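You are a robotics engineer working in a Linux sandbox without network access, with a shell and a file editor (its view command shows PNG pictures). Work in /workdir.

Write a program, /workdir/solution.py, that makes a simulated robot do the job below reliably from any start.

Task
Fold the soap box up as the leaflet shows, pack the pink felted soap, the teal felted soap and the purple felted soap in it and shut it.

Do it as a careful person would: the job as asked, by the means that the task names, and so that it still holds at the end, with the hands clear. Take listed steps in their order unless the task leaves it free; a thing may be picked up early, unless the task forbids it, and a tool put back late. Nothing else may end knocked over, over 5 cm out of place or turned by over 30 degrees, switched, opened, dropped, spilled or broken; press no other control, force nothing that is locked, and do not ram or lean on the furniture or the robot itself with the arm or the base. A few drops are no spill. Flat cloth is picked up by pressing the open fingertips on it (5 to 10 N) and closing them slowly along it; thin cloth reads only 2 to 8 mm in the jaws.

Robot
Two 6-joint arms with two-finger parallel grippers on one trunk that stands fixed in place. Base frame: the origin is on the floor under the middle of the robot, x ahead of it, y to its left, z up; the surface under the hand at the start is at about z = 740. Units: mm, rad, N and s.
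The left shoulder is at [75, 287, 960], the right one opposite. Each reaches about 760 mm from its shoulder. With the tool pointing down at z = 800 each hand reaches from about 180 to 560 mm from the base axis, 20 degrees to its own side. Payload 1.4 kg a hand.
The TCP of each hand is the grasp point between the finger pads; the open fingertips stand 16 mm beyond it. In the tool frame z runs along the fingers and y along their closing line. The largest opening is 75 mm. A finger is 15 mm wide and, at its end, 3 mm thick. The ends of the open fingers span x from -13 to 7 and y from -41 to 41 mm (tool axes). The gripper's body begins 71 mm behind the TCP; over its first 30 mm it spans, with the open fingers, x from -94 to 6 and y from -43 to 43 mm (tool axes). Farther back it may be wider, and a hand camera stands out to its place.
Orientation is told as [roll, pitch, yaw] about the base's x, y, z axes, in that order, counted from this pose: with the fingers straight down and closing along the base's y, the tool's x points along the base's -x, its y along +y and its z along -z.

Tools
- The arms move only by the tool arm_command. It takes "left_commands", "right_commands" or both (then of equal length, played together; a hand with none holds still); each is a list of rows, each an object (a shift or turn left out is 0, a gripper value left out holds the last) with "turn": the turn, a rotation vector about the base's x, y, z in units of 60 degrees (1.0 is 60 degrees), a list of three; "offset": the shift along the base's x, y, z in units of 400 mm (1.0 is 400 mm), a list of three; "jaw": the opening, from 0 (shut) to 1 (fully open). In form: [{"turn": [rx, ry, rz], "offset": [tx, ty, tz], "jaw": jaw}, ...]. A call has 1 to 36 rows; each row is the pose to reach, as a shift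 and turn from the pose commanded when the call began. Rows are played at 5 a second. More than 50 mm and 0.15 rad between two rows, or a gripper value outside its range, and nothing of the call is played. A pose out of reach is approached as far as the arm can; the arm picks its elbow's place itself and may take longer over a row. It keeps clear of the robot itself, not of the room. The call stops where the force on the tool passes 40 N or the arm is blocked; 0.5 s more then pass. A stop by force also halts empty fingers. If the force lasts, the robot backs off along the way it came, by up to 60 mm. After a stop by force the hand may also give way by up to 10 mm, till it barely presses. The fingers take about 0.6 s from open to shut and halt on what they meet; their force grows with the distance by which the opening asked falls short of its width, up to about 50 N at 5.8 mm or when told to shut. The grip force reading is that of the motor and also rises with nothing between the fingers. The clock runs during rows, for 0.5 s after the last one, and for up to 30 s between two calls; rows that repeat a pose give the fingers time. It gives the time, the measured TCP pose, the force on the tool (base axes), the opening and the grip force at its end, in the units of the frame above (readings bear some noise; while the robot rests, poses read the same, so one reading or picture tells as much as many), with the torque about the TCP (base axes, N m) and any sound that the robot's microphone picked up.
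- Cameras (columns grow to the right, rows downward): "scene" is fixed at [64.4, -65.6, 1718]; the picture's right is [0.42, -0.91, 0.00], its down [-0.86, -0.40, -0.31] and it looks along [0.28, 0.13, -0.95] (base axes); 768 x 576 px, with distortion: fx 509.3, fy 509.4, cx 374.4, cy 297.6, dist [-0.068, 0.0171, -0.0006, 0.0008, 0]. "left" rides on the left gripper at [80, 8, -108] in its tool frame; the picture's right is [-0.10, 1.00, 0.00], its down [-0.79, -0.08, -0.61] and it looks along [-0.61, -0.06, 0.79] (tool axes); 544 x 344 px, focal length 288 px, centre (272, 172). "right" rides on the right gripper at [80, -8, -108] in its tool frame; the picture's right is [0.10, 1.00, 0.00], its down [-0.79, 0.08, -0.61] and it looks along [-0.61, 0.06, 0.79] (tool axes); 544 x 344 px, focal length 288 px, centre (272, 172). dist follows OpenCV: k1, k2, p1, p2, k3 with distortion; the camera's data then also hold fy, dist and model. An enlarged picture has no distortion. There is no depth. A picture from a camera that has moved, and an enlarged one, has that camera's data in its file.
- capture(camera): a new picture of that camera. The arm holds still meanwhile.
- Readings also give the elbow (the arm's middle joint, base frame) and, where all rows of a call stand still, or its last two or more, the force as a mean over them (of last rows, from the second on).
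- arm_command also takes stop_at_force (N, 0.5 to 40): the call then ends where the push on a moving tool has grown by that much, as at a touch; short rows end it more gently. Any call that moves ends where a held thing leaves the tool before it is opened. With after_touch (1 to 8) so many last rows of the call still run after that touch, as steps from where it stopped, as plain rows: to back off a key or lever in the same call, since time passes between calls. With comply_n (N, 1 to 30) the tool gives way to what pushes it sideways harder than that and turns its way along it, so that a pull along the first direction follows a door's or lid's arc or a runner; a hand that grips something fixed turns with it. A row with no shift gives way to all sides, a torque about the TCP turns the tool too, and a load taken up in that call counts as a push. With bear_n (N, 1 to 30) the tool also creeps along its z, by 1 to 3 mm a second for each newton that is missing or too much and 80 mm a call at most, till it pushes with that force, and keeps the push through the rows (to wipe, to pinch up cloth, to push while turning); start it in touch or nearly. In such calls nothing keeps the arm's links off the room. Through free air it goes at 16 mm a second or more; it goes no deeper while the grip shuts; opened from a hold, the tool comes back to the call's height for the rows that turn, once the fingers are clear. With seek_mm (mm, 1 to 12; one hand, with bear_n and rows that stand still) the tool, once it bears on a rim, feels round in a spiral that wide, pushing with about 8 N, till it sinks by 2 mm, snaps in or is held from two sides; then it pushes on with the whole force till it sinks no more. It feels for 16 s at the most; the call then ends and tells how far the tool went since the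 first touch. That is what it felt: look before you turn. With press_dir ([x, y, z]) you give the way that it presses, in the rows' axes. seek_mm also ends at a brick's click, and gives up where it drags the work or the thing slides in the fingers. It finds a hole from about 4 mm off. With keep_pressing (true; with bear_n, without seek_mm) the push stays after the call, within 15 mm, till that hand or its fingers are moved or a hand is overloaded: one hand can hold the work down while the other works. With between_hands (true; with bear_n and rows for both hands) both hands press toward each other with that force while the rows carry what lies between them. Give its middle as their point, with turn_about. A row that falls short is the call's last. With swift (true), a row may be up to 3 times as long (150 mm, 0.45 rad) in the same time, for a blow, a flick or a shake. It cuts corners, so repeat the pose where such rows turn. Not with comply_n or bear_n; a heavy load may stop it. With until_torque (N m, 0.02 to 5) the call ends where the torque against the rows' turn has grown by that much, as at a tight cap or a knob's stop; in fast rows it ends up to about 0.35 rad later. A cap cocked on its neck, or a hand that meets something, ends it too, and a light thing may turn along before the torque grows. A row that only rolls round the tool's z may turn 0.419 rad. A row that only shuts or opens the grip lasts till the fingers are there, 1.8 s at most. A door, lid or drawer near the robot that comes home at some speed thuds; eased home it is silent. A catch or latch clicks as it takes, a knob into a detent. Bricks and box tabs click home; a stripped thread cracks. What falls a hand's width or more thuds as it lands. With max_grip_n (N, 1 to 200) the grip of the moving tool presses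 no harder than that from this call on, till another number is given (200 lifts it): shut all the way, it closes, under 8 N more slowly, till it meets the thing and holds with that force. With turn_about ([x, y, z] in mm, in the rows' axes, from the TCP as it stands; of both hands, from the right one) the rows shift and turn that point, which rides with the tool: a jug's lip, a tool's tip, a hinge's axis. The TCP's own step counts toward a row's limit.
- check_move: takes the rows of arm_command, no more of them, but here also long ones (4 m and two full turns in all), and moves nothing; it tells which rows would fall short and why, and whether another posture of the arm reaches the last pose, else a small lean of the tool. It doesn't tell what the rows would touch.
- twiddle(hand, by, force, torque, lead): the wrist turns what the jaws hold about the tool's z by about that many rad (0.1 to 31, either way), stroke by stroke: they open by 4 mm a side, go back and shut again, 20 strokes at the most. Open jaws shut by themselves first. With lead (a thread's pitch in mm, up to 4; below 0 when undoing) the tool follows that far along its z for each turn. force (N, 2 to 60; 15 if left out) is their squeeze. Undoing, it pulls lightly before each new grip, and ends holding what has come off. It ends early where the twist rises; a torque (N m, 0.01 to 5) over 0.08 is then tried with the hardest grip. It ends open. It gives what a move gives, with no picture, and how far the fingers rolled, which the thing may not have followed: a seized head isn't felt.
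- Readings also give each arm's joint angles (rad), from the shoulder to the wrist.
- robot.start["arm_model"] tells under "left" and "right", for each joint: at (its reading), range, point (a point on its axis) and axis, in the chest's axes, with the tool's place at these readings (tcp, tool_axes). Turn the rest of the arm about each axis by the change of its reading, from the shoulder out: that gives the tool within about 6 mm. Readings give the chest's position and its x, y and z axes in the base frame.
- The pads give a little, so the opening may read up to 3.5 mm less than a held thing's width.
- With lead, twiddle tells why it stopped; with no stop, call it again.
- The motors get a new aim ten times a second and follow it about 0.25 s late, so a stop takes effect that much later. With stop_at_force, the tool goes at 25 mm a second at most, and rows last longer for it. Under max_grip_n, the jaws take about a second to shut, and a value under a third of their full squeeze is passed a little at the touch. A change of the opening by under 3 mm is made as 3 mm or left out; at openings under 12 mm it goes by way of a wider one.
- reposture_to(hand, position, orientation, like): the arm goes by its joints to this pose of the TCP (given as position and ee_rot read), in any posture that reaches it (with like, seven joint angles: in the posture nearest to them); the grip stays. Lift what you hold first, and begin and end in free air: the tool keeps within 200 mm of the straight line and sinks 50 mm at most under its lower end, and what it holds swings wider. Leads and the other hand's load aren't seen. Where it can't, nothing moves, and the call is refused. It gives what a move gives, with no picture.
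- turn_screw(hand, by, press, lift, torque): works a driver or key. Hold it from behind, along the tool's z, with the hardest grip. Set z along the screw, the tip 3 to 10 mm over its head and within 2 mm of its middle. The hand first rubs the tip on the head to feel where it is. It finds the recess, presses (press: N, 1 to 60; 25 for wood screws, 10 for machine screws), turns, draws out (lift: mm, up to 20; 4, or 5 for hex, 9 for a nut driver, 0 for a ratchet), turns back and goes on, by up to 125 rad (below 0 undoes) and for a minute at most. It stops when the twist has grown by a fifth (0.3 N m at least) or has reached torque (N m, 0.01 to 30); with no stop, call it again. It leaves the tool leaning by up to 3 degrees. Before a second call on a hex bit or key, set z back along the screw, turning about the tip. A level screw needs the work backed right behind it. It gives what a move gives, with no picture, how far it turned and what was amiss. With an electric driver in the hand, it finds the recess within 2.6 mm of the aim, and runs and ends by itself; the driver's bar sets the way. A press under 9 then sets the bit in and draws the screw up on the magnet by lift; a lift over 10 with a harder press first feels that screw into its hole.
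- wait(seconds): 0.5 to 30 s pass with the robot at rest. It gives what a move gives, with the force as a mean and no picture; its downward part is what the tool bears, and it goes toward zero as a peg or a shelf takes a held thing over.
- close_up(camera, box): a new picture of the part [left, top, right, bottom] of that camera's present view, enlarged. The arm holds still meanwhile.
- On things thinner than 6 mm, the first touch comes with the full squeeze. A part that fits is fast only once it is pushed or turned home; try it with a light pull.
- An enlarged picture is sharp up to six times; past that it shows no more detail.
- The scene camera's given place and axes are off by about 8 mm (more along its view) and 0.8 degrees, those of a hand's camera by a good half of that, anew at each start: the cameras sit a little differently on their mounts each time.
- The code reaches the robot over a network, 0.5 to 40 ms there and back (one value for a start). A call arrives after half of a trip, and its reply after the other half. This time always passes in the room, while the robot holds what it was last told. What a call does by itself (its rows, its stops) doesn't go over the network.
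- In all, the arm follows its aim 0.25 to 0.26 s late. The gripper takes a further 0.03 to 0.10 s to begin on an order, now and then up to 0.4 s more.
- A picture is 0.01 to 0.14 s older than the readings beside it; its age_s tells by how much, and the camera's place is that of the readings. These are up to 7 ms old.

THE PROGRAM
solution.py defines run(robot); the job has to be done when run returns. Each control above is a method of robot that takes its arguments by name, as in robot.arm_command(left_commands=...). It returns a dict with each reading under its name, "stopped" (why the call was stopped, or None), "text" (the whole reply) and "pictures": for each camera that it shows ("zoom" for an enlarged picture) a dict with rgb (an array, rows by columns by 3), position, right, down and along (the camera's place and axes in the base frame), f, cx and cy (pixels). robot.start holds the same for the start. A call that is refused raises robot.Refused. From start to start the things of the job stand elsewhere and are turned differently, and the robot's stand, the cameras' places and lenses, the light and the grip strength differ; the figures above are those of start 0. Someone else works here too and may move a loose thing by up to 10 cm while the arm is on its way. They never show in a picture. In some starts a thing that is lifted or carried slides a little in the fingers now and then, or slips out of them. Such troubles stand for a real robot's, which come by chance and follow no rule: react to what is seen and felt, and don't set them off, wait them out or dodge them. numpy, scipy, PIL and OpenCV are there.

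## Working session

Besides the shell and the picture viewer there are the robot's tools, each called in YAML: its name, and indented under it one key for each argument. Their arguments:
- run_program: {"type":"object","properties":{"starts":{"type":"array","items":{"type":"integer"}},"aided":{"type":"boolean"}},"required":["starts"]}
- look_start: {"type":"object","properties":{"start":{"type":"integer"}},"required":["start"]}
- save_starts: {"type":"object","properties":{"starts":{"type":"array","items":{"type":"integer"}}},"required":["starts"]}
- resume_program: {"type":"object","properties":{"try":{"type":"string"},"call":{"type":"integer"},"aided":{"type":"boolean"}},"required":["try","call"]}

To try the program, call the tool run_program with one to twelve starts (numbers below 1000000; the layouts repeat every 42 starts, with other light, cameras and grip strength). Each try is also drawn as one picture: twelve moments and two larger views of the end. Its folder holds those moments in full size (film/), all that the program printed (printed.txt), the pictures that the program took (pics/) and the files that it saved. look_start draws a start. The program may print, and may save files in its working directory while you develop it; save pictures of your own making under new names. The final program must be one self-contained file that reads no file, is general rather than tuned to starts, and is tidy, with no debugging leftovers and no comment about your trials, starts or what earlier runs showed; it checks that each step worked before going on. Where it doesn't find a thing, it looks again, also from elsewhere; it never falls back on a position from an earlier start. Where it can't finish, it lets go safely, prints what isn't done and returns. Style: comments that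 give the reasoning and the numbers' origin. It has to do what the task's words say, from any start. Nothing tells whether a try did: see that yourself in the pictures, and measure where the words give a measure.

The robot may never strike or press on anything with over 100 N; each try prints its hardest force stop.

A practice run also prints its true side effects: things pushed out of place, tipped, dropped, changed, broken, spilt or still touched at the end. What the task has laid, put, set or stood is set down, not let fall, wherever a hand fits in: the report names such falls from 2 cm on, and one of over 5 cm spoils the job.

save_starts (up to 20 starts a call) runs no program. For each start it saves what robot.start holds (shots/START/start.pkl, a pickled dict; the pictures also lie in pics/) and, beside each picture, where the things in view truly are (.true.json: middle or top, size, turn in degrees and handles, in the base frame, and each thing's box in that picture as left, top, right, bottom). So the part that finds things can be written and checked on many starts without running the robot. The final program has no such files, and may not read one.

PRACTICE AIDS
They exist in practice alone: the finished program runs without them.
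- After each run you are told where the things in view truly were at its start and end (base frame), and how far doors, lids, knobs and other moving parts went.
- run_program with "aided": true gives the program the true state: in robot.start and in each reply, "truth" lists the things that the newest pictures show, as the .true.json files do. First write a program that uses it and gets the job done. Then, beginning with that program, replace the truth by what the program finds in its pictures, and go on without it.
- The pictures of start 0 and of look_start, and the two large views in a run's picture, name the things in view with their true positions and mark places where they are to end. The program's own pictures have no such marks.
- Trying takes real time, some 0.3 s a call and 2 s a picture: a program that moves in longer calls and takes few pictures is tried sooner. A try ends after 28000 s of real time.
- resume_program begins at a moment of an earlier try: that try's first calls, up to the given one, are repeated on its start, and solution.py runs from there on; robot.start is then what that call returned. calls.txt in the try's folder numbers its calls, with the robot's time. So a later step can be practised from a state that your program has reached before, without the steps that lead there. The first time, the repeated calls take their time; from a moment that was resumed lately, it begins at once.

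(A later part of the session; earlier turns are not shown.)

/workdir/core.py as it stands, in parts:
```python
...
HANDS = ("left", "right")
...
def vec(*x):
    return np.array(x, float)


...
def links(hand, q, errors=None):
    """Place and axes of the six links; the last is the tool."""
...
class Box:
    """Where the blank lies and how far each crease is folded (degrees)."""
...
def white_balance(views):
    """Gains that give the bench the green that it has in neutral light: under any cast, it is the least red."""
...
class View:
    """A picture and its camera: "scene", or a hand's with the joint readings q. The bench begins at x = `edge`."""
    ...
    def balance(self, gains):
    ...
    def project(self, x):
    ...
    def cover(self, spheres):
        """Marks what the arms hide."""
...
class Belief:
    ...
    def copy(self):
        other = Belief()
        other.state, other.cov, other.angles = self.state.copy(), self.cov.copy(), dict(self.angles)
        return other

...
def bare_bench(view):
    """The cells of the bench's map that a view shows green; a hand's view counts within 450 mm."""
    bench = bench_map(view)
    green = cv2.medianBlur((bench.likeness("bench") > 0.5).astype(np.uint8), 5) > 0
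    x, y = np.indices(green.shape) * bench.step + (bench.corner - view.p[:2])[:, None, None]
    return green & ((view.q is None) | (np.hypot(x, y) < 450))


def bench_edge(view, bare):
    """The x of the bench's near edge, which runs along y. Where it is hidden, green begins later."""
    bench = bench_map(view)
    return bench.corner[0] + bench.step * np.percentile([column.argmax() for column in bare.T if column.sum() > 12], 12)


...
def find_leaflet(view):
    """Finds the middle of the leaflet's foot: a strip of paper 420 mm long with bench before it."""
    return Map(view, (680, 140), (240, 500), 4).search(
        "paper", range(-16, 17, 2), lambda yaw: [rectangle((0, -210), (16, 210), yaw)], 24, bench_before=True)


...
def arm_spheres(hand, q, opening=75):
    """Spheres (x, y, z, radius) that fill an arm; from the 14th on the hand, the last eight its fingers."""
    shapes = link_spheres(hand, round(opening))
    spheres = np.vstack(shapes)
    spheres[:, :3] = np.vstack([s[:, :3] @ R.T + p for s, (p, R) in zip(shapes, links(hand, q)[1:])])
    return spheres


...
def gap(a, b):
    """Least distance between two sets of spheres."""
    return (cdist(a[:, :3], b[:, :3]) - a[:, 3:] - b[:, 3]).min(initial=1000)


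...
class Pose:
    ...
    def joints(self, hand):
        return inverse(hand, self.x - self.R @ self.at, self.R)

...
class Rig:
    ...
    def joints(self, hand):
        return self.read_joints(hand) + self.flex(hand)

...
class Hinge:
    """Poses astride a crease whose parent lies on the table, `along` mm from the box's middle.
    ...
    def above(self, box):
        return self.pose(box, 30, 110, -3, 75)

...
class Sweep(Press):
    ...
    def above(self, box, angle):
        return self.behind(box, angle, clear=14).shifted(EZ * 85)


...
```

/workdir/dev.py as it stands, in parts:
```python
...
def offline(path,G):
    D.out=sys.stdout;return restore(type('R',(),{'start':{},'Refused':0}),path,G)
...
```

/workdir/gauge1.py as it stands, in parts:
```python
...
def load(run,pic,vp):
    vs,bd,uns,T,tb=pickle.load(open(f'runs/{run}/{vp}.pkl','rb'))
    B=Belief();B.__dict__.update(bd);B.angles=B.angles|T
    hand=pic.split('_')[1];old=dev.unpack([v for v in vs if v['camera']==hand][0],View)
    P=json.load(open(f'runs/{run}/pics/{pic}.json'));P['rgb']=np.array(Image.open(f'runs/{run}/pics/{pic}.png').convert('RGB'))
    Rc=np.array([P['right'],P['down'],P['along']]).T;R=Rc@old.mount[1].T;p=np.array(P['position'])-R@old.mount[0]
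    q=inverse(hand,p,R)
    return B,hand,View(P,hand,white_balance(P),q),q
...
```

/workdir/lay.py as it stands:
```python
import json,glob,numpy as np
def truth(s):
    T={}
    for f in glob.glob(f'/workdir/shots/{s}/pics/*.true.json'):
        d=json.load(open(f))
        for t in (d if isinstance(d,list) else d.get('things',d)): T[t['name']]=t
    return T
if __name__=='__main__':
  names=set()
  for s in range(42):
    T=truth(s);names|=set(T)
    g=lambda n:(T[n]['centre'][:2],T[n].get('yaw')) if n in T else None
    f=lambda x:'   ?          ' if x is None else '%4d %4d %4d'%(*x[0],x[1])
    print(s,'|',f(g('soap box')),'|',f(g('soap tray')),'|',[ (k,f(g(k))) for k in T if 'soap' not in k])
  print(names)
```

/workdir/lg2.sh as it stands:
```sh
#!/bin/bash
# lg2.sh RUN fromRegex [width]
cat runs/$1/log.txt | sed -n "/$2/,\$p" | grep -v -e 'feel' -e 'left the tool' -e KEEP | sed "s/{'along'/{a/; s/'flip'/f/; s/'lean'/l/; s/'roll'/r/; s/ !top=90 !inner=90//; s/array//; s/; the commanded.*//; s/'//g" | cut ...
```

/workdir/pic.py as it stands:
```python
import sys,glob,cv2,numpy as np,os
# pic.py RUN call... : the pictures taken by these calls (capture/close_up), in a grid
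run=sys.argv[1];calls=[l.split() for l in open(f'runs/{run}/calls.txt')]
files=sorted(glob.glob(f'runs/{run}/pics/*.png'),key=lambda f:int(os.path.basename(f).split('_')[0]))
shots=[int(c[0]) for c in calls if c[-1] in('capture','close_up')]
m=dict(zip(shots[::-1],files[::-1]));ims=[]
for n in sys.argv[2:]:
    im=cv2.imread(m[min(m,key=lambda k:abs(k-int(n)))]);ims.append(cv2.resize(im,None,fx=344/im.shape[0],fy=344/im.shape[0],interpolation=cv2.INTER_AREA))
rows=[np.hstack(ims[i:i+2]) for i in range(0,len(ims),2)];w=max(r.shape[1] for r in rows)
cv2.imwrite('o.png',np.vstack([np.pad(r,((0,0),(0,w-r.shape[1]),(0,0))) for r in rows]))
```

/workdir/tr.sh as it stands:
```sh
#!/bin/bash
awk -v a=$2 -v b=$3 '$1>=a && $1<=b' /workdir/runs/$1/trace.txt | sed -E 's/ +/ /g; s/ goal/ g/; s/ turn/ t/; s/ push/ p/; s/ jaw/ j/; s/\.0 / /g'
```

```bash
cd /workdir && for s in 4 7 12 13 14 16 18 23 24 33 37; do echo "== $s"; ./lg2.sh 099_start$s 'STEP 6' 200 | sed '/STEP 7/,$d' | grep -E "plan the front|carried|touch|roll 15|roll 0 13|ridge|jaws|click|MISHAP" | sed -E 's/\([0-9]+ [0-9]+ -?[0-9]+\) ?//; s/plan the front wall/P/; s/\{tilt.*//; s/^[0-9]+ //; s/ +/ /g; s/TEXT [0-9]+//; s/[NF]FE=[0-9]+//g; s/(near|far)=[0-9]+//g; s/ +/ /g' | tr '\n' '|' | cut -c1-620; echo; done
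```

```text
== 4
P 11.0 right {a: 0, f: -1, l: 15, r: 35} |carried front=73 inner=14 |touch [-3.9 22.2] front=91 top=14 inner=51 |roll 15 38 [ 1.8 30. ] 9 0 top=16 inner=103|roll 0 13 [-1. 23.1] 11 0 top=46 inner=123|ridge 22 [-71.9 -85.1 55.7] 8.8 top=61 inner=118|jaws 0 30 8.5 |jaws 13 12 12.6 top=69 inner=107|jaws 0 10 10.4 |ridge 28 [-73.6 -85.7 51.6] 8.6 inner=111|jaws 0 30 8.6 | [heard: click, click]|jaws 13 12 12.8 top=86 inner=94|

== 7
P 13.7 right {a: 0, f: -1, l: 15, r: 35} |carried front=74 top=7 inner=11 |touch [-3.7 25.1] front=91 top=22 inner=44 |roll 15 38 [ 0.1 44. ] 12 0 inner=71|P 9.8 right {a: 0, f: -1, l: 15, r: 35} |touch [-4.3 21.6] front=91 top=18 inner=54 |roll 15 38 [-1.3 31.5] 8 0 top=23 inner=92|roll 0 13 [-2. 11.6] 11 0 top=51 inner=121|ridge 22 [-71.4 -80. 50.2] 8.9 top=62 inner=117|jaws 0 30 8.6 |jaws 13 12 13.9 top=70 inner=104|jaws 0 10 9.2 top=73 inner=107| [heard: click, click]|ridge 28 [-72.9 -80.1 48.3] 9.2 top=80 inner=101|

== 12
MISHAP 626 the top panel does not come off the table|P 12.6 right {a: 0, f: -1, l: 32, r: 35} |carried front=78 top=2 inner=11 |touch [-4.1 25.3] front=92 top=13 inner=50 |roll 15 38 [ 4. 28.7] 7 0 front=90 top=15 inner=110 |roll 0 13 [ 4.1 25.4] 3 0 top=42|ridge 22 [ 74.6 -64.9 20.8] 8.4 (405 133 -3 tilt 1) top=59 inner=120|jaws 0 30 8.4 (405 133 -3 tilt 1) |jaws 13 12 11.4 top=55|jaws 0 10 8.8 top=58|ridge 28 [ 74.5 -65.5 20.3] 8.8 top=61|jaws 0 30 8.4 |jaws 13 12 11.6 top=55|jaws 0 10 9.0 top=58|ridge 28 [ 73. -85.5 50.1] 9.2 top=78 inner=103 | [heard: click, click]|jaws 0 30 8.8 top=80 inner=100|

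== 13
P 12.6 right {a: 0, f: -1, l: 32, r: 35} |carried front=77 top=1 inner=14 |touch [-4.5 28.5] front=91 top=11 inner=53 |roll 15 38 [ 4.5 35.6] 8 0 inner=100|roll 0 13 [ 5.4 20.9] 9 0 top=46|ridge 22 [ 75. -80.8 54.3] 9.0 (392 220 -4 tilt 1) top=61 inner=118|jaws 0 30 8.6 (392 220 -4 tilt 1) |jaws 13 12 12.9 top=67 inner=107|jaws 0 10 9.4 inner=113| [left hand out of reach, approached as far as the arm can: row 26 (row 26: the arm would meet the other arm; short by 5.0 mm and 0.0 rad), heard: click, click]|MISHAP 598 a move was cut short|

== 14
P 9.2 right {a: 0, f: -1, l: 32, r: 35} |carried inner=13 top=1 front=78 |touch [-1.8 27.2] inner=51 top=10 front=91 |roll 15 38 [ 1.6 26.3] 10 0 inner=108 |roll 0 13 [ 1. 24.9] 8 0 inner=123 top=45 |ridge 22 [ 72.5 -82.5 52.8] 8.9 inner=118 top=62|jaws 0 30 8.6 | [heard: click, click]|jaws 13 12 12.5 inner=98 top=81 |

== 16
P 12.6 right {a: 0, f: -1, l: 32, r: 35} |carried front=77 top=4 inner=11 |touch [-3.1 25.4] front=91 top=16 inner=48 |roll 15 38 [ 2.5 30.6] 5 0 front=89 top=19 inner=102 |roll 0 13 [ 0. 24.8] 9 0 top=45 |ridge 22 [ 73.8 -81.7 53.9] 9.0 top=63 inner=117|jaws 0 30 8.6 |jaws 13 12 12.6 top=70 inner=108 |jaws 0 10 8.6 top=73|ridge 28 [ 73. -80.1 52.7] 8.6 |jaws 0 30 8.6 | [heard: click, click]|jaws 13 12 13.0 top=90 inner=91 |

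== 18
MISHAP 537 the top panel does not come off the table|P 9.2 right {a: 0, f: -1, l: 15, r: 35} |carried front=78 top=3 inner=11 |touch [-2.5 22.9] front=91 top=11 inner=47 |roll 15 38 [ 5.1 39.8] 12 0 top=16 inner=81|P 13.0 right {a: 0, f: -1, l: 15, r: 35} |touch [ 0.8 23.2] front=83 top=9 inner=64 |roll 15 38 [ 3.4 33.5] 5 0 inner=96|roll 0 13 [3.5 4.1] 5 0 top=50| [heard: click, click]|ridge 22 [-72.2 -79.6 50.2] 10.1 top=80 inner=99|

== 23
P 0.7 right {a: 0, f: -1, l: 32, r: 35} |carried front=77 inner=12 |touch [-2.5 25.5] front=91 top=12 inner=55 |roll 15 38 [-0.5 32.6] 6 0 top=14 inner=102|roll 0 13 [-1.1 22.6] 13 0 top=45 inner=124|ridge 22 [ 72.8 -82.1 51.6] 8.9 (377 120 -4 tilt 1) top=61 inner=119|jaws 0 30 8.5 (377 120 -4 tilt 1) |jaws 13 12 12.7 top=70 inner=104|jaws 0 10 10.7 inner=107| [heard: click, click]|ridge 28 [ 71.2 -79.9 48.6] 9.4 top=80 inner=100 |

== 24
P 3.5 right {a: 0, f: -1, l: 32, r: 35} |carried front=76 top=5 inner=11 |touch [-3.9 25.7] front=91 top=18 inner=46 |roll 15 38 [ 0.3 33.2] 9 0 inner=99 |roll 0 13 [-0.6 23.8] 11 0 top=45|ridge 22 [ 71.7 -80.5 52.5] 8.9 top=61 inner=118|jaws 0 30 8.5 | [heard: click, click]|jaws 13 12 13.1 top=83 inner=98 |

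== 33
P 9.2 right {a: 0, f: -1, l: 32, r: 35} |carried front=79 inner=10 |touch [-5.3 25.3] front=91 top=14 inner=50 |roll 15 38 [ 5.9 31.9] 10 0 inner=102 |roll 0 13 [ 3.1 24.9] 7 0 top=44|ridge 22 [ 72. -80. 53.] 8.8 top=62 inner=118|jaws 0 30 8.4 |jaws 13 12 12.4 front=90 top=70 inner=107 |jaws 0 10 10.4 |ridge 28 [ 70.1 -80. 50.7] 8.8 top=72|jaws 0 30 8.4 | [heard: click, click]|jaws 13 12 12.8 top=90 inner=91 |

== 37
P 6.0 right {a: 0, f: -1, l: 32, r: 35} |carried front=74 inner=15 |touch [ 0.5 29.1] front=81 top=11 inner=51|roll 15 38 [ 4.2 33.7] 9 0 top=16 inner=96 |roll 0 13 [0.1 5.4] 6 0 top=49| [heard: click, click]|ridge 22 [ 72. -78. 50.4] 10.1 top=81 inner=98 |
```

```bash
cd /workdir && sed -n 100,120p src/c_find.py; grep -n "edge" runs/099_start4/log.txt | head -3; grep -h leaflet runs/099_start4/printed.txt | head -2; cat > t.py <<'EOF'
import core,dev,time,numpy as np
from core import *
from lay import truth as tr
print(tr(4).get('leaflet'))
rig=dev.offline('099_start4/s8',vars(core))
box=Box((429,125),-14,rig.box.angles|{'far wing':24})
h=Hinge('far wing',200,-1,7,35)
q=h.above(box).joints('left');print(np.round(q,2));print(np.round([p for p,R in links('left',q)]))
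s=arm_spheres('left',q);print(gap(s,rig.fixtures),rig.fixtures[:,:3].min(0),rig.fixtures[:,:3].max(0));print(s[:19].round())
EOF
python3 t.py
```

```text
    free = bare & (bench.likeness("card") < 0.5) | bare_bench(view) | own
    edge = int((view.edge - bench.corner[0]) / bench.step)
    free[:edge + 12] |= ~bench.seen[:edge + 12]
    free[:edge + 5] = True
    distance = cv2.distanceTransform(cv2.medianBlur(free.astype(np.uint8), 5), cv2.DIST_L2, 3) * bench.step
    return lambda x: map_coordinates(distance, ((x[:, :2] - bench.corner) / bench.step).T, order=1, mode="nearest")


def find_leaflet(view):
    """Finds the middle of the leaflet's foot: a strip of paper 420 mm long with bench before it."""
    return Map(view, (680, 140), (240, 500), 4).search(
        "paper", range(-16, 17, 2), lambda yaw: [rectangle((0, -210), (16, 210), yaw)], 24, bench_before=True)


def leaflet_spheres(spot):
    """The leaflet is 297 mm high and its top leans back by 65 mm."""
    x = vec(*itertools.product(np.linspace(0, 1, 15), np.linspace(-215, 215, 21)))
    x = np.c_[65 * x[:, 0], x[:, 1], 297 * x[:, 0]] @ turn(EZ, spot.yaw).T + [*spot.xy, TABLE]
    return np.c_[x, np.full(len(x), 8)]


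2: edge 148.0 0.8 [564.  44.] -2
10: edge 164.0 0.8 [568.  44.] 0
None
[-0.1  1.   0.7  1.3  1.7  1.2]
[[  87.  295.  957.]
 [ 107.  296.  958.]
 [ 330.  309. 1099.]
 [ 582.  323. 1109.]
 [ 581.  323. 1035.]
 [ 566.  302.  865.]]
9.11092839955571 [ 568. -171.  740.] [ 633.  259. 1037.]
[[ 107.  296.  958.   42.]
 [ 152.  298.  986.   42.]
 [ 196.  301. 1014.   42.]
 [ 241.  304. 1042.   42.]
 [ 285.  306. 1070.   42.]
 [ 330.  309. 1099.   42.]
 [ 330.  309. 1099.   48.]
 [ 391.  312. 1148.   48.]
 [ 400.  313. 1146.   36.]
 [ 438.  315. 1138.   36.]
 [ 476.  317. 1130.   36.]
 [ 514.  319. 1123.   36.]
 [ 552.  321. 1115.   36.]
 [ 582.  323. 1109.   44.]
 [ 616.  325. 1108.   44.]
 [ 643.  326. 1068.   42.]
 [ 660.  327. 1032.   42.]
 [ 581.  323. 1035.   38.]
 [ 580.  327. 1005.   38.]]
```

```bash
cd /workdir && python3 - <<'EOF'
import cv2,numpy as np,glob
ims=[cv2.imread(glob.glob(f'shots/{s}/pics/*scene.png')[0])[0:300,100:768] for s in (4,18)]
a=cv2.imread('runs/099_start4/film/07_'+[f for f in __import__('os').listdir('runs/099_start4/film') if f.startswith('07')][0][3:])
print(a.shape)
cv2.imwrite('o.png',np.vstack(ims+[cv2.resize(a,(668,int(668*a.shape[0]/a.shape[1])))]))
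EOF
```

```text
(400, 640, 3)
```

View /workdir/o.png

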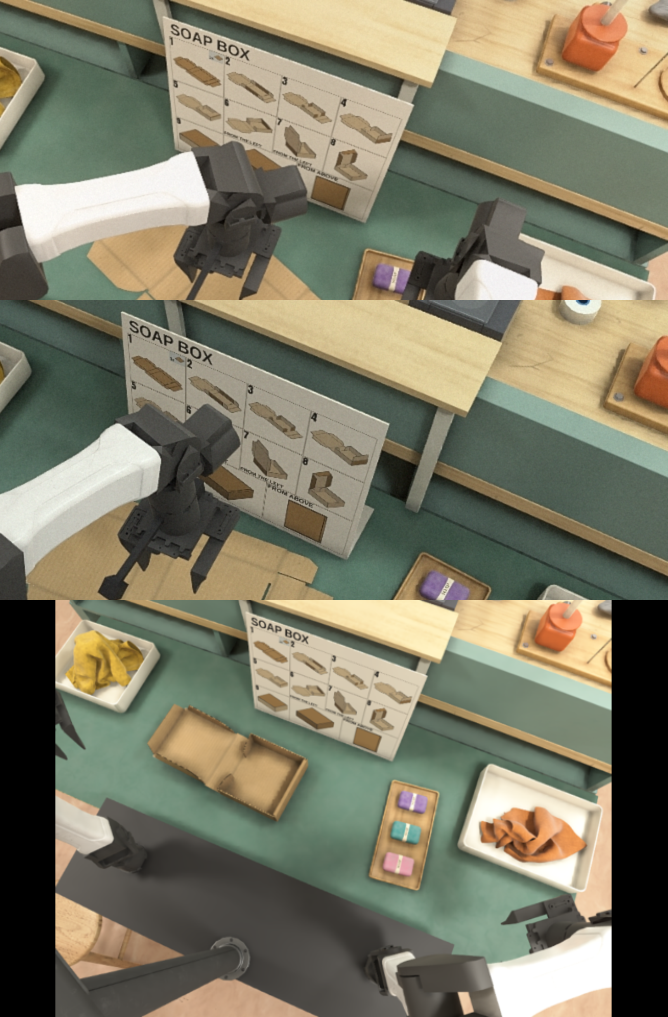

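```bash
cd /workdir && cat > t.py <<'EOF'
import core,pickle,numpy as np,cv2
from core import *
from scipy.optimize import least_squares
def view(s):
    st=pickle.load(open(f'shots/{s}/start.pkl','rb'))
    v=View(st['pictures']['scene'],'scene',1,0);v.balance(white_balance([v]))
    v.cover(np.vstack([arm_spheres(h,np.array(st[h+'_joint angles'])[[0,1,3,4,5,6]]) for h in HANDS]))
    return v,bench_edge(v,bare_bench(v))
def at(v,px,z): return least_squares(lambda x:v.project(vec(*x,z)[None])[0]-px,[600,0]).x
v,e=view(18)
foot=at(v,(513,210),740);print(e,foot)
for z in range(1000,1200,20): print(z,at(v,(568,112),z),v.project(vec(*foot,z)[None])[0])
ims=[]
for s in (4,18,7,24,33,16):
    v,e=view(s);im=np.clip(v.raw,0,255).astype(np.uint8).copy();print(s,e,find_leaflet(v))
    ims.append((v,e,im))
pickle.dump(0,open('/dev/null','wb'))
v,e,_=ims[0]
for z in (1040,1080,1120): print(z,at(v,(535,85),z),e)
EOF
python3 t.py
```

```text
180.0 [684.7  -5.1]
1000 [707.8 -28.9] [545.9 117.6]
1020 [691.5 -29.9] [549.1 108.7]
1040 [675.2 -30.9] [552.4  99.4]
1060 [658.9 -31.9] [555.8  89.8]
1080 [642.6 -32.9] [559.3  79.8]
1100 [626.3 -33.9] [563.   69.5]
1120 [610.  -34.9] [566.8  58.7]
1140 [593.7 -35.9] [570.8  47.4]
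1160 [577.4 -36.9] [574.9  35.8]
1180 [561.1 -37.9] [579.2  23.6]
4 168.0 Spot(quality=np.float32(0.31052575), xy=array([896.,  16.]), yaw=0)
18 180.0 Spot(quality=np.float32(0.10486193), xy=array([888., 196.]), yaw=0)
7 336.0 Spot(quality=np.float32(0.742778), xy=array([756., 152.]), yaw=-4)
24 148.0 Spot(quality=np.float32(0.11413431), xy=array([880., 148.]), yaw=6)
33 240.0 Spot(quality=np.float32(0.7787376), xy=array([656.,  20.]), yaw=-4)
16 268.0 Spot(quality=np.float32(0.7047632), xy=array([688., 236.]), yaw=2)
1040 [ 669.7 -191.2] 168.0
1080 [ 635.6 -189.3] 168.0
1120 [ 601.5 -187.4] 168.0
```

```bash
cd /workdir && python3 pic.py 099_start10 455 467 646 650; ./tr.sh 099_start10 640 653 | grep " r " | cut -c1-150
```

```text
644 roll_front r g -0 -174.9 25 off -0.1 0.6 1.2 t -0.3 0 -0.1 F 0 0 0 p 0.3 0.4 -0.5 j 56/55.8 0N |3|
645 roll_front r g -0 -87.9 25 off -6 7.8 6.2 t 1.3 0 1.3 F -0 3.5 -3 p 0.9 2.7 -3.4 j 56/55.5 0N |10|
647 roll_front r g 0 -82.9 25 off -5.1 8.9 7.9 t 1.8 0.1 1.5 F -0 3.5 -3 p 0.7 2.3 -3.3 j 56/55.5 0N |9|
649 roll_front r g -0 -76.8 25 off -4.6 10.2 8.6 t 1.9 0 1.6 F -0 3.5 -3 p 0.1 1.2 -2.6 j 56/55.7 0N |9|
651 roll_front r g 0 -76.5 25 off -6.3 12.6 14.2 t 3 0.2 1.9 F 0 2.5 -3 p 2.3 3.8 -6.1 j 51/52.4 0N |9|
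652 roll_front r g 0 -76.5 25 off -6.6 12.9 12.9 t 3.1 -0 2.1 F 0 2.5 -6.1 p 2 3.1 -8.3 j 51/52.2 0N |12|
```

View /workdir/o.png

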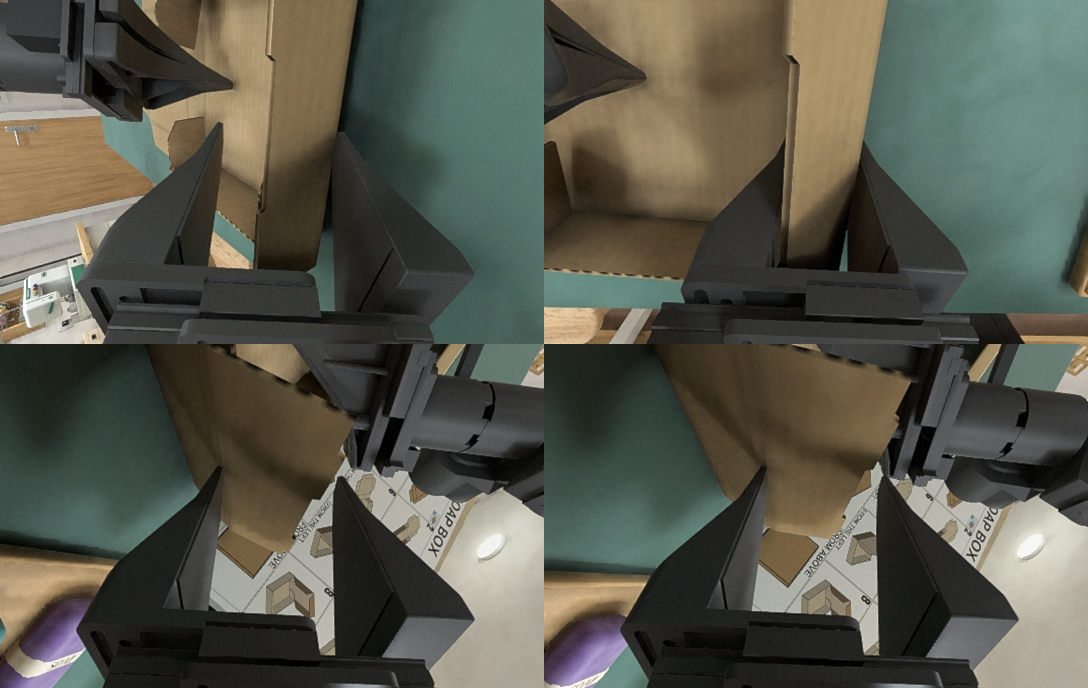

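```bash
cd /workdir && grep calibrate runs/099_start10/log.txt | cut -c1-120; grep "feel r" runs/099_start10/log.txt | awk '{printf "%s ",$3}'; echo; grep -c "feel l" runs/099_start10/log.txt; grep -n "class Belief" -A175 src/b_see.py
```

```text
 calibrate left 83.3 [ 0.2 -0.2 -0.3  0.9  0.4 -1.2] [ 2.8 -0.1 -3.8] [394.1 292.3] False
 calibrate left 92.9 [ 0.3 -0.2  0.5  0.7  0.3 -1.5] [ 6.7  1.2 -2.5] [388.8 288.1] False
 calibrate left 89.1 [ 0.3 -0.8  0.9  0.5  0.3 -1.3] [ 7.7  1.6 -2.7] [386.3 287.3] False
 calibrate right 91.4 [ 0.4  0.7  1.1  3.7  2.3 -4. ] [21.3  7.1  2.3] [386.6 287.1] False
 calibrate right 87.7 [ 0.8 -1.9 -4.5 11.6  1.8 -4.2] [ 17.4   6.6 -46.1] [387.  287.4] False
 calibrate right 89.9 [ 0.3 -1.2 -5.9 11.9  2.  -4.8] [ 14.    8.8 -43.3] [389.2 285.3] False

60
223:class Belief:
224-    """A Kalman filter of the unknowns, and the creases' angles."""
225-
226-    def __init__(self):
227-        arm = np.r_[np.radians([0.8, 1.4, 2, 3.5, 2, 2.5]), 4, 4, 4, np.radians([0.5, 0.8, 0.1]),
228-                    4.5, 3.5, 4.5, np.radians([0.5] * 3)]
229-        spread = np.diag(np.r_[10, 10, 0.05, arm, arm, [9] * 3, np.radians([0.9] * 3)])
230-        # Ahead of its shoulder a hand reads nearly right: the shoulder's shift makes up for the other errors.
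231-        for hand in HANDS:
232-            q, part = np.radians([0, 30, 90, 60, 90, 0]), spread[ERRORS[hand]]
233-            part[6:9] = 2 * part[6:9] - error_effects(hand, q, forward(hand, q, NO_ERRORS)[0], NO_ERRORS)[:3] @ part[:12]
234-        self.state, self.cov = np.zeros(UNKNOWNS), spread @ spread.T
235-        self.angles = dict.fromkeys(NAMES[1:], 0.0)
236-
237-    @property
238-    def box(self):
239-        return Box(self.state[:2], np.degrees(self.state[2]), self.angles)
240-
241-    def put(self, box):
242-        self.state[:3], self.angles = [*box.xy, np.radians(box.yaw)], dict(box.angles)
243-
244-    def copy(self):
245-        other = Belief()
246-        other.state, other.cov, other.angles = self.state.copy(), self.cov.copy(), dict(self.angles)
247-        return other
248-
249-    def loosen(self, mm, deg):
250-        """The box may have moved by about this much."""
251-        self.cov[:3, :3] += np.diag(vec(mm, mm, np.radians(deg)) ** 2)
252-
253-    def arm_errors(self, hand):
254-        return self.state[ERRORS[hand]][:12]
255-
256-    def learn_mount(self, view, tips):
257-        """The fingertips' pixels tell how the camera really sits on the hand."""
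258-        part = np.arange(UNKNOWNS)[ERRORS[view.camera]][12:]
259-
260-        def pixels(state):
261-            view.correct(state)
262-            p, R = forward(view.camera, view.q, state[ERRORS[view.camera]])
263-            return view.project(vec([6, -39, 15.3], [6, 39, 15.3]) @ R.T + p).ravel()
264-
265-        J = np.zeros((4, UNKNOWNS))
266-        start = self.state.copy()
267-        for _ in range(3):
268-            now = pixels(self.state)
269-            for i in part:
270-                J[:, i] = (pixels(self.state + np.eye(UNKNOWNS)[i] * 1e-3) - now) / 1e-3
271-            gain = self.cov @ J.T @ np.linalg.inv(J @ self.cov @ J.T + np.eye(4) * 0.5 ** 2)
272-            self.state = start + gain @ (tips.ravel() - now + J @ (self.state - start))
273-        self.cov -= gain @ J @ self.cov
274-
275-    def learn_height(self, hand, effects, error):
276-        """A fingertip is higher by `error` than the arm's model has it; a touch tells that to a millimetre."""
277-        first = ERRORS[hand].start
278-        H = np.zeros(UNKNOWNS)
279-        H[first:first + 12] = effects
280-        # What the model leaves out is put down to the shoulder's height.
281-        self.cov[first + 8, first + 8] += 2.0 ** 2
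282-        gain = self.cov @ H / (H @ self.cov @ H + 1)
283-        self.state = self.state + gain * error
284-        self.cov -= np.outer(gain, H @ self.cov)
285-
286-    def fitted(self, views, folds=None, reaches=(10, 6, 4, 3, 3), jitter=1.0, only=None, guess=0):
287-        """The belief after fitting the card's contour in the views.
288-
289-        `folds` tells for some creases by how many degrees they may be off. Each view may be off by
290-        a further `jitter` mm and 0.15 degrees as many times: the play that joint offsets leave.
291-        """
292-        folds = folds or {}
293-        first = UNKNOWNS + len(folds)
294-        size = first + 6 * len(views)
295-        prior = np.zeros((size, size))
296-        prior[:UNKNOWNS, :UNKNOWNS] = np.linalg.inv(self.cov)
297-        play = np.tile(np.repeat([jitter, np.radians(0.15) * jitter], 3), len(views))
298-        prior[UNKNOWNS:, UNKNOWNS:] = np.diag(np.r_[np.radians(list(folds.values())), play] ** -2)
299-        change, new = np.zeros(size), self.copy()
300-        change[:UNKNOWNS] = guess
301-        new.state += guess
302-        for reach in reaches:
303-            box = new.box
304-            placed = box.placed()
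305-            J, shifts, trust = [], [], []
306-            for i, view in enumerate(views):
307-                own = slice(first + 6 * i, first + 6 * i + 6)
308-                moves = view.correct(new.state, change[own])
309-                panel, x, px, normal, shift, backed = match_edges(box, view, reach, only)
310-                g = np.stack([((view.project(x + e) - px) * normal).sum(1) for e in (EX, EY, EZ)], 1)
311-                rows = np.zeros((len(x), size))
312-                rows[:, :2], rows[:, 2] = g[:, :2], np.cross(x - placed["base"][1], g)[:, 2]
313-                for j, name in enumerate(folds):
314-                    R, t = placed[name]
315-                    pivot, axis = R @ [*PANELS[name][1], CARD / 2] + t, R @ [*PANELS[name][2], 0]
316-                    rows[:, UNKNOWNS + j] = np.cross(x - pivot, g) @ axis * MOVES_WITH[name][panel]
317-                rows[:, own] = -np.c_[g, np.cross(x - view.p, g)]
318-                rows[:, ERRORS[view.camera]] = rows[:, own] @ moves
319-                J.append(rows)
320-                shifts.append(shift)
321-                # Neighbouring points err together: each counts as good to 1.5 px, card on card to 3 px.
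322-                trust.append(np.where(backed, 3.0, 1.5) ** -2)
323-            J, shifts, trust = np.vstack(J), np.concatenate(shifts), np.concatenate(trust)
324-            step = np.zeros(size)
325-            for scale in np.geomspace(reach, max(reach / 6, 1), 8):
326-                weight = trust / (1 + ((shifts - J @ step) / scale) ** 2) ** 2
327-                information = J.T @ (J * weight[:, None]) + prior
328-                step = np.linalg.solve(information, J.T @ (weight * shifts) - prior @ change)
329-            change += step
330-            new.state = self.state + change[:UNKNOWNS]
331-            for name, angle in zip(folds, change[UNKNOWNS:first]):
332-                new.angles[name] = self.angles[name] + np.degrees(angle)
333-        for i, view in enumerate(views):
334-            view.correct(new.state, change[first + 6 * i:first + 6 * i + 6])
335-        new.cov = np.linalg.inv(information)[:UNKNOWNS, :UNKNOWNS]
336-        return new
337-
338-    def calibrated(self, view):
339-        """The belief after a hand's look at the flat blank, and the share of the contour that bears it out.
340-
341-        At first such a picture may be 40 px off, so the fit starts from the best of many draws of the arm's errors.
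342-        """
343-        grid = vec(*itertools.product(range(-170, 171, 9), range(-225, 371, 9), [CARD]))
344-        card = np.any([inside(PANELS[name][3], grid) for name in NAMES], 0)
345-        x, part = self.box.world(grid), ERRORS[view.camera]
346-        cardness = np.clip(view.tan / view.light / 0.03, -1, 1)
347-
348-        def overlap(guess):
349-            view.correct(self.state + guess)
350-            px = view.project(x)
351-            seen = view.shows(px) & (x[:, 0] > view.edge)
352-            return (view.sample(cardness, px[seen]) * np.where(card[seen], 1, -1)).sum() / (seen.sum() + 20)
353-
354-        guesses = np.zeros((500, UNKNOWNS))
355-        guesses[1:, part] = np.random.default_rng(0).multivariate_normal(np.zeros(18), 2 * self.cov[part, part], 499)
356-        fits = []
357-        for guess in sorted(guesses, key=overlap)[-4:]:
358-            new = self.fitted([view], reaches=(14, 10, 6, 4, 3, 3), guess=guess)
359-            found, total = agreement(new.box, [view])
360-            fits.append((found / (total + 10), new))
361-        return max(fits, key=lambda fit: fit[0])[::-1]
362-
363-    def shifted_to_fit(self, views, only, mm, deg):
364-        """The belief with the box at the best of a grid of places, judged by the panels `only`."""
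365-        steps = [np.linspace(-k, k, n) for k, n in ((mm, 25), (mm, 25), (np.radians(deg), 11))]
366-        grid = np.array(list(itertools.product(*steps)))
367-        score, box = -2 * ((grid / grid.max(0)) ** 2).sum(1), self.box
368-        for view in views:
369-            view.correct(self.state)
370-            _, x, px, normal, backed = visible_edges(box, view, only)
371-            if len(x):
372-                g = np.stack([((view.project(x + e) - px) * normal).sum(1) for e in (EX, EY, EZ)], 1)
373-                shift = grid @ np.c_[g[:, :2], np.cross(x - box.world([0, 0, 0]), g)[:, 2]].T
374-                reach = int(min(abs(shift).max(), 70)) + 1
375-                strength = maximum_filter1d(np.minimum(edge_strength(view, px, normal, backed, reach)[1], 0.6), 9)
376-                k = np.clip(np.rint(2 * (shift + reach)).astype(int), 0, 4 * reach)
377-                score += strength[np.arange(len(x)), k] @ np.where(backed, 0.4, 1)
378-        new = self.copy()
379-        new.state[:3] += grid[score.argmax()]
380-        return new
381-
382-    def realigned(self, scene, view, only):
383-        """In a new posture a hand may be 20 mm off. If its view then fits badly, the arm's errors are sought anew."""
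384-        def share(belief):
385-            found, total = agreement(belief.box, [view], only)
386-            return (found + 5) / (total + 10)
387-
388-        usual = share(self.fitted([scene, view], reaches=(6, 4, 3), only=only))
389-        if usual > 0.6:
390-            return self
391-        new, part = self.fitted([scene], reaches=(6, 4, 3), only=only), ERRORS[view.camera]
392-        new.loosen(2, 0.5)
393-        new.cov[part, part] += Belief().cov[part, part] / 4
394-        guess = np.zeros(UNKNOWNS)
395-        guess[part][6:8] = new.state[:2] - new.shifted_to_fit([view], only, 24, 0.1).state[:2]
396-        new = new.fitted([scene, view], reaches=(10, 6, 4, 3), only=only, guess=guess)
397-        return new if share(new) > max(usual + 0.2, 0.6) else self
398-
```

```bash
cd /workdir && f(){ ./lg2.sh 099_start$1 "$2" 200 | sed "/$3/,\$d" | grep -E "^R |seen.*[a-zW]=.*\|.|flat|MISHAP|room" | grep -v -E "seen [0-9]+ [0-9]+ -?[0-9]+  " | sed -E 's/ ![a-zA-Z]+=[0-9]+//g; s/seen [0-9]+ [0-9]+ -?[0-9]+//; s/\([0-9]+ [0-9]+ -?[0-9]+\)//; s/ +/ /g' | cut -c1-100; }; f 18 'STEP 6' 'carried' | head -24; echo; f 13 'STEP 8' 'STEP 9' | head -24; echo;  f 12 'STEP 9' 'STEP 10' | head -40
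```

```text
R top l -1 0 8 9N,7,7 7N,7,7 43N,2,-52
460 top=1 0.92 | 
R top l -1 0 7 10N,6,6 7N,6,6 8N,3,3 44N,-0,-51
485 top=1 0.92 | 
R top l -1 0 7 9N,7,6 6N,6,6 8N,6,5 26N,3,-51
511 top=1 0.93 | 
R top l -1 0 8 7N,7,8 8N,3,3 8N,1,0 44N,-3,-51
537 top=2 0.91 | 
MISHAP 537 the top panel does not come off the table
R top l -1 0 8 8N,7,7 10N,5,4 6N,5,4 10N,-3,-7 8N,-3,-8
575 top=11 0.93 | top=3 inner=10
room 71 3.1 11.2 (([385., 185.]), -4.0)
594 near=81 0.96 | 
R top l -1 0 7 7N,5,4 8N,2,1 8N,-2,-4 10N,-3,-7 9N,-5,-10
626 top=23 0.94 | inner=22
R top l -1 0 7 7N,6,-33
644 top=41 0.93 | top=7 inner=39
room 71 4.9 20 (([415., 185.]), 4.0)
662 near=81 0.95 | 

R near wing l 1 0 13 0N,10,-38
710 NW=3 0.88 | 
R near wing l 1 0 13 13N,11,12 10N,11,-38
731 NW=6 0.89 | 
R near wing l 1 0 13 7N,11,13 39N,11,-38
752 NW=6 0.89 | back=6
R near wing l 1 0 12 7N,10,11 10N,10,-38
773 NW=6 0.89 | 
R near wing l 1 0 14 10N,11,13 39N,11,-38
794 NW=5 0.89 | 
MISHAP 794 the near wing panel does not come off the table
R near wing l 1 0 13 8N,10,12 29N,11,-38
823 NW=6 0.89 | 
R near wing l 1 0 12 7N,10,11 7N,10,-38
843 NW=6 0.89 | 
R near wing l -1 0 13 8N,11,12 12N,10,11 8N,10,11 7N,5,7 10N,-3,-3
874 NW=20 0.88 | NW=20
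R near wing l -1 0 10 12N,11,9 7N,11,8 7N,8,6 7N,5,2 14N,1,-4
900 NW=35 0.88 | NW=35
room 1 11.9 20 (([385., 125.]), -4.0)
921 near=88 0.88 | 
941 NW=71 0.87 | NW=72
951 flat 160 [37.6 4.4] [18. 11.2] (392 128 -6 tilt 6) NW=159
957 NW=95 0.89 | NW=95

R far wing l 1 0 13 10N,17,10 7N,19,10 8N,18,7 0N,21,-38
1138 FW=15 0.85 | FW=11
R far wing l 1 0 8 7N,16,5 8N,16,2 8N,15,-0 7N,16,-1 12N,16,-2
1163 FW=27 0.85 | FW=24
1182 FW=74 0.86 | FW=74
room 1 21.4 20 (([385., 125.]), -4.0)
1203 near=88 0.90 | lid=-3
1215 flat 160 [39.4 2.6] [18.9 9.5] (390 126 -3 tilt 7) lid=0 FW=116
1221 FW=73 0.88 | FW=74
1230 flat 165 [38.4 2.9] [18.1 8.5] (388 124 -2 tilt 7) FW=115
1236 FW=73 0.89 | FW=74
1247 flat 170 [34.9 2. ] [14.6 5.7] (388 123 -2 tilt 7) FW=107
1253 FW=73 0.90 | FW=74
MISHAP 1253 the far wing panel does not stay up
1271 flat 160 [38.9 2.6] [17.7 9.9] (387 122 -1 tilt 7) NBE=90 FW=125
1277 FW=73 0.90 | FW=74
1288 flat 165 [36.6 2.5] [16.5 7.8] (385 121 0 tilt 7) FW=116
1294 FW=73 0.91 | FW=74
1303 flat 170 [36.1 1.7] [16. 5.3] (383 120 1 tilt 7) FW=108
1309 FW=73 0.90 | FW=74
MISHAP 1309 the far wing panel does not stay up
1328 flat 160 [37. 2.7] [16.5 9.9] (381 118 2 tilt 7) FW=116
1334 FW=74 0.85 | FW=74
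1345 flat 165 [38.1 2.4] [17.6 7.9] (379 116 3 tilt 7) FW=127
1351 FW=75 0.74 | FW=75
1362 flat 170 [33.5 2.1] [13.4 5.8] (379 114 4 tilt 7) FW=108
1368 FW=75 0.74 | FW=75
MISHAP 1368 the far wing panel does not stay up
1387 flat 160 [37.8 2.8] [17.2 9.9] (377 112 5 tilt 7) FW=129
1393 FW=76 0.74 | FW=76
room 1 21.4 20 (([385., 125.]), -4.0)
1412 near=88 0.90 | lid=-2
1425 flat 165 [36.7 3.1] [16.4 8.5] (388 129 -4 tilt 7) lid=0 FW=138
1431 FW=86 0.89 | FW=82
1440 flat 170 [34.9 2. ] [15.2 5.5] (387 129 -4 tilt 7) FW=133
1446 FW=83 0.88 | FW=82
```

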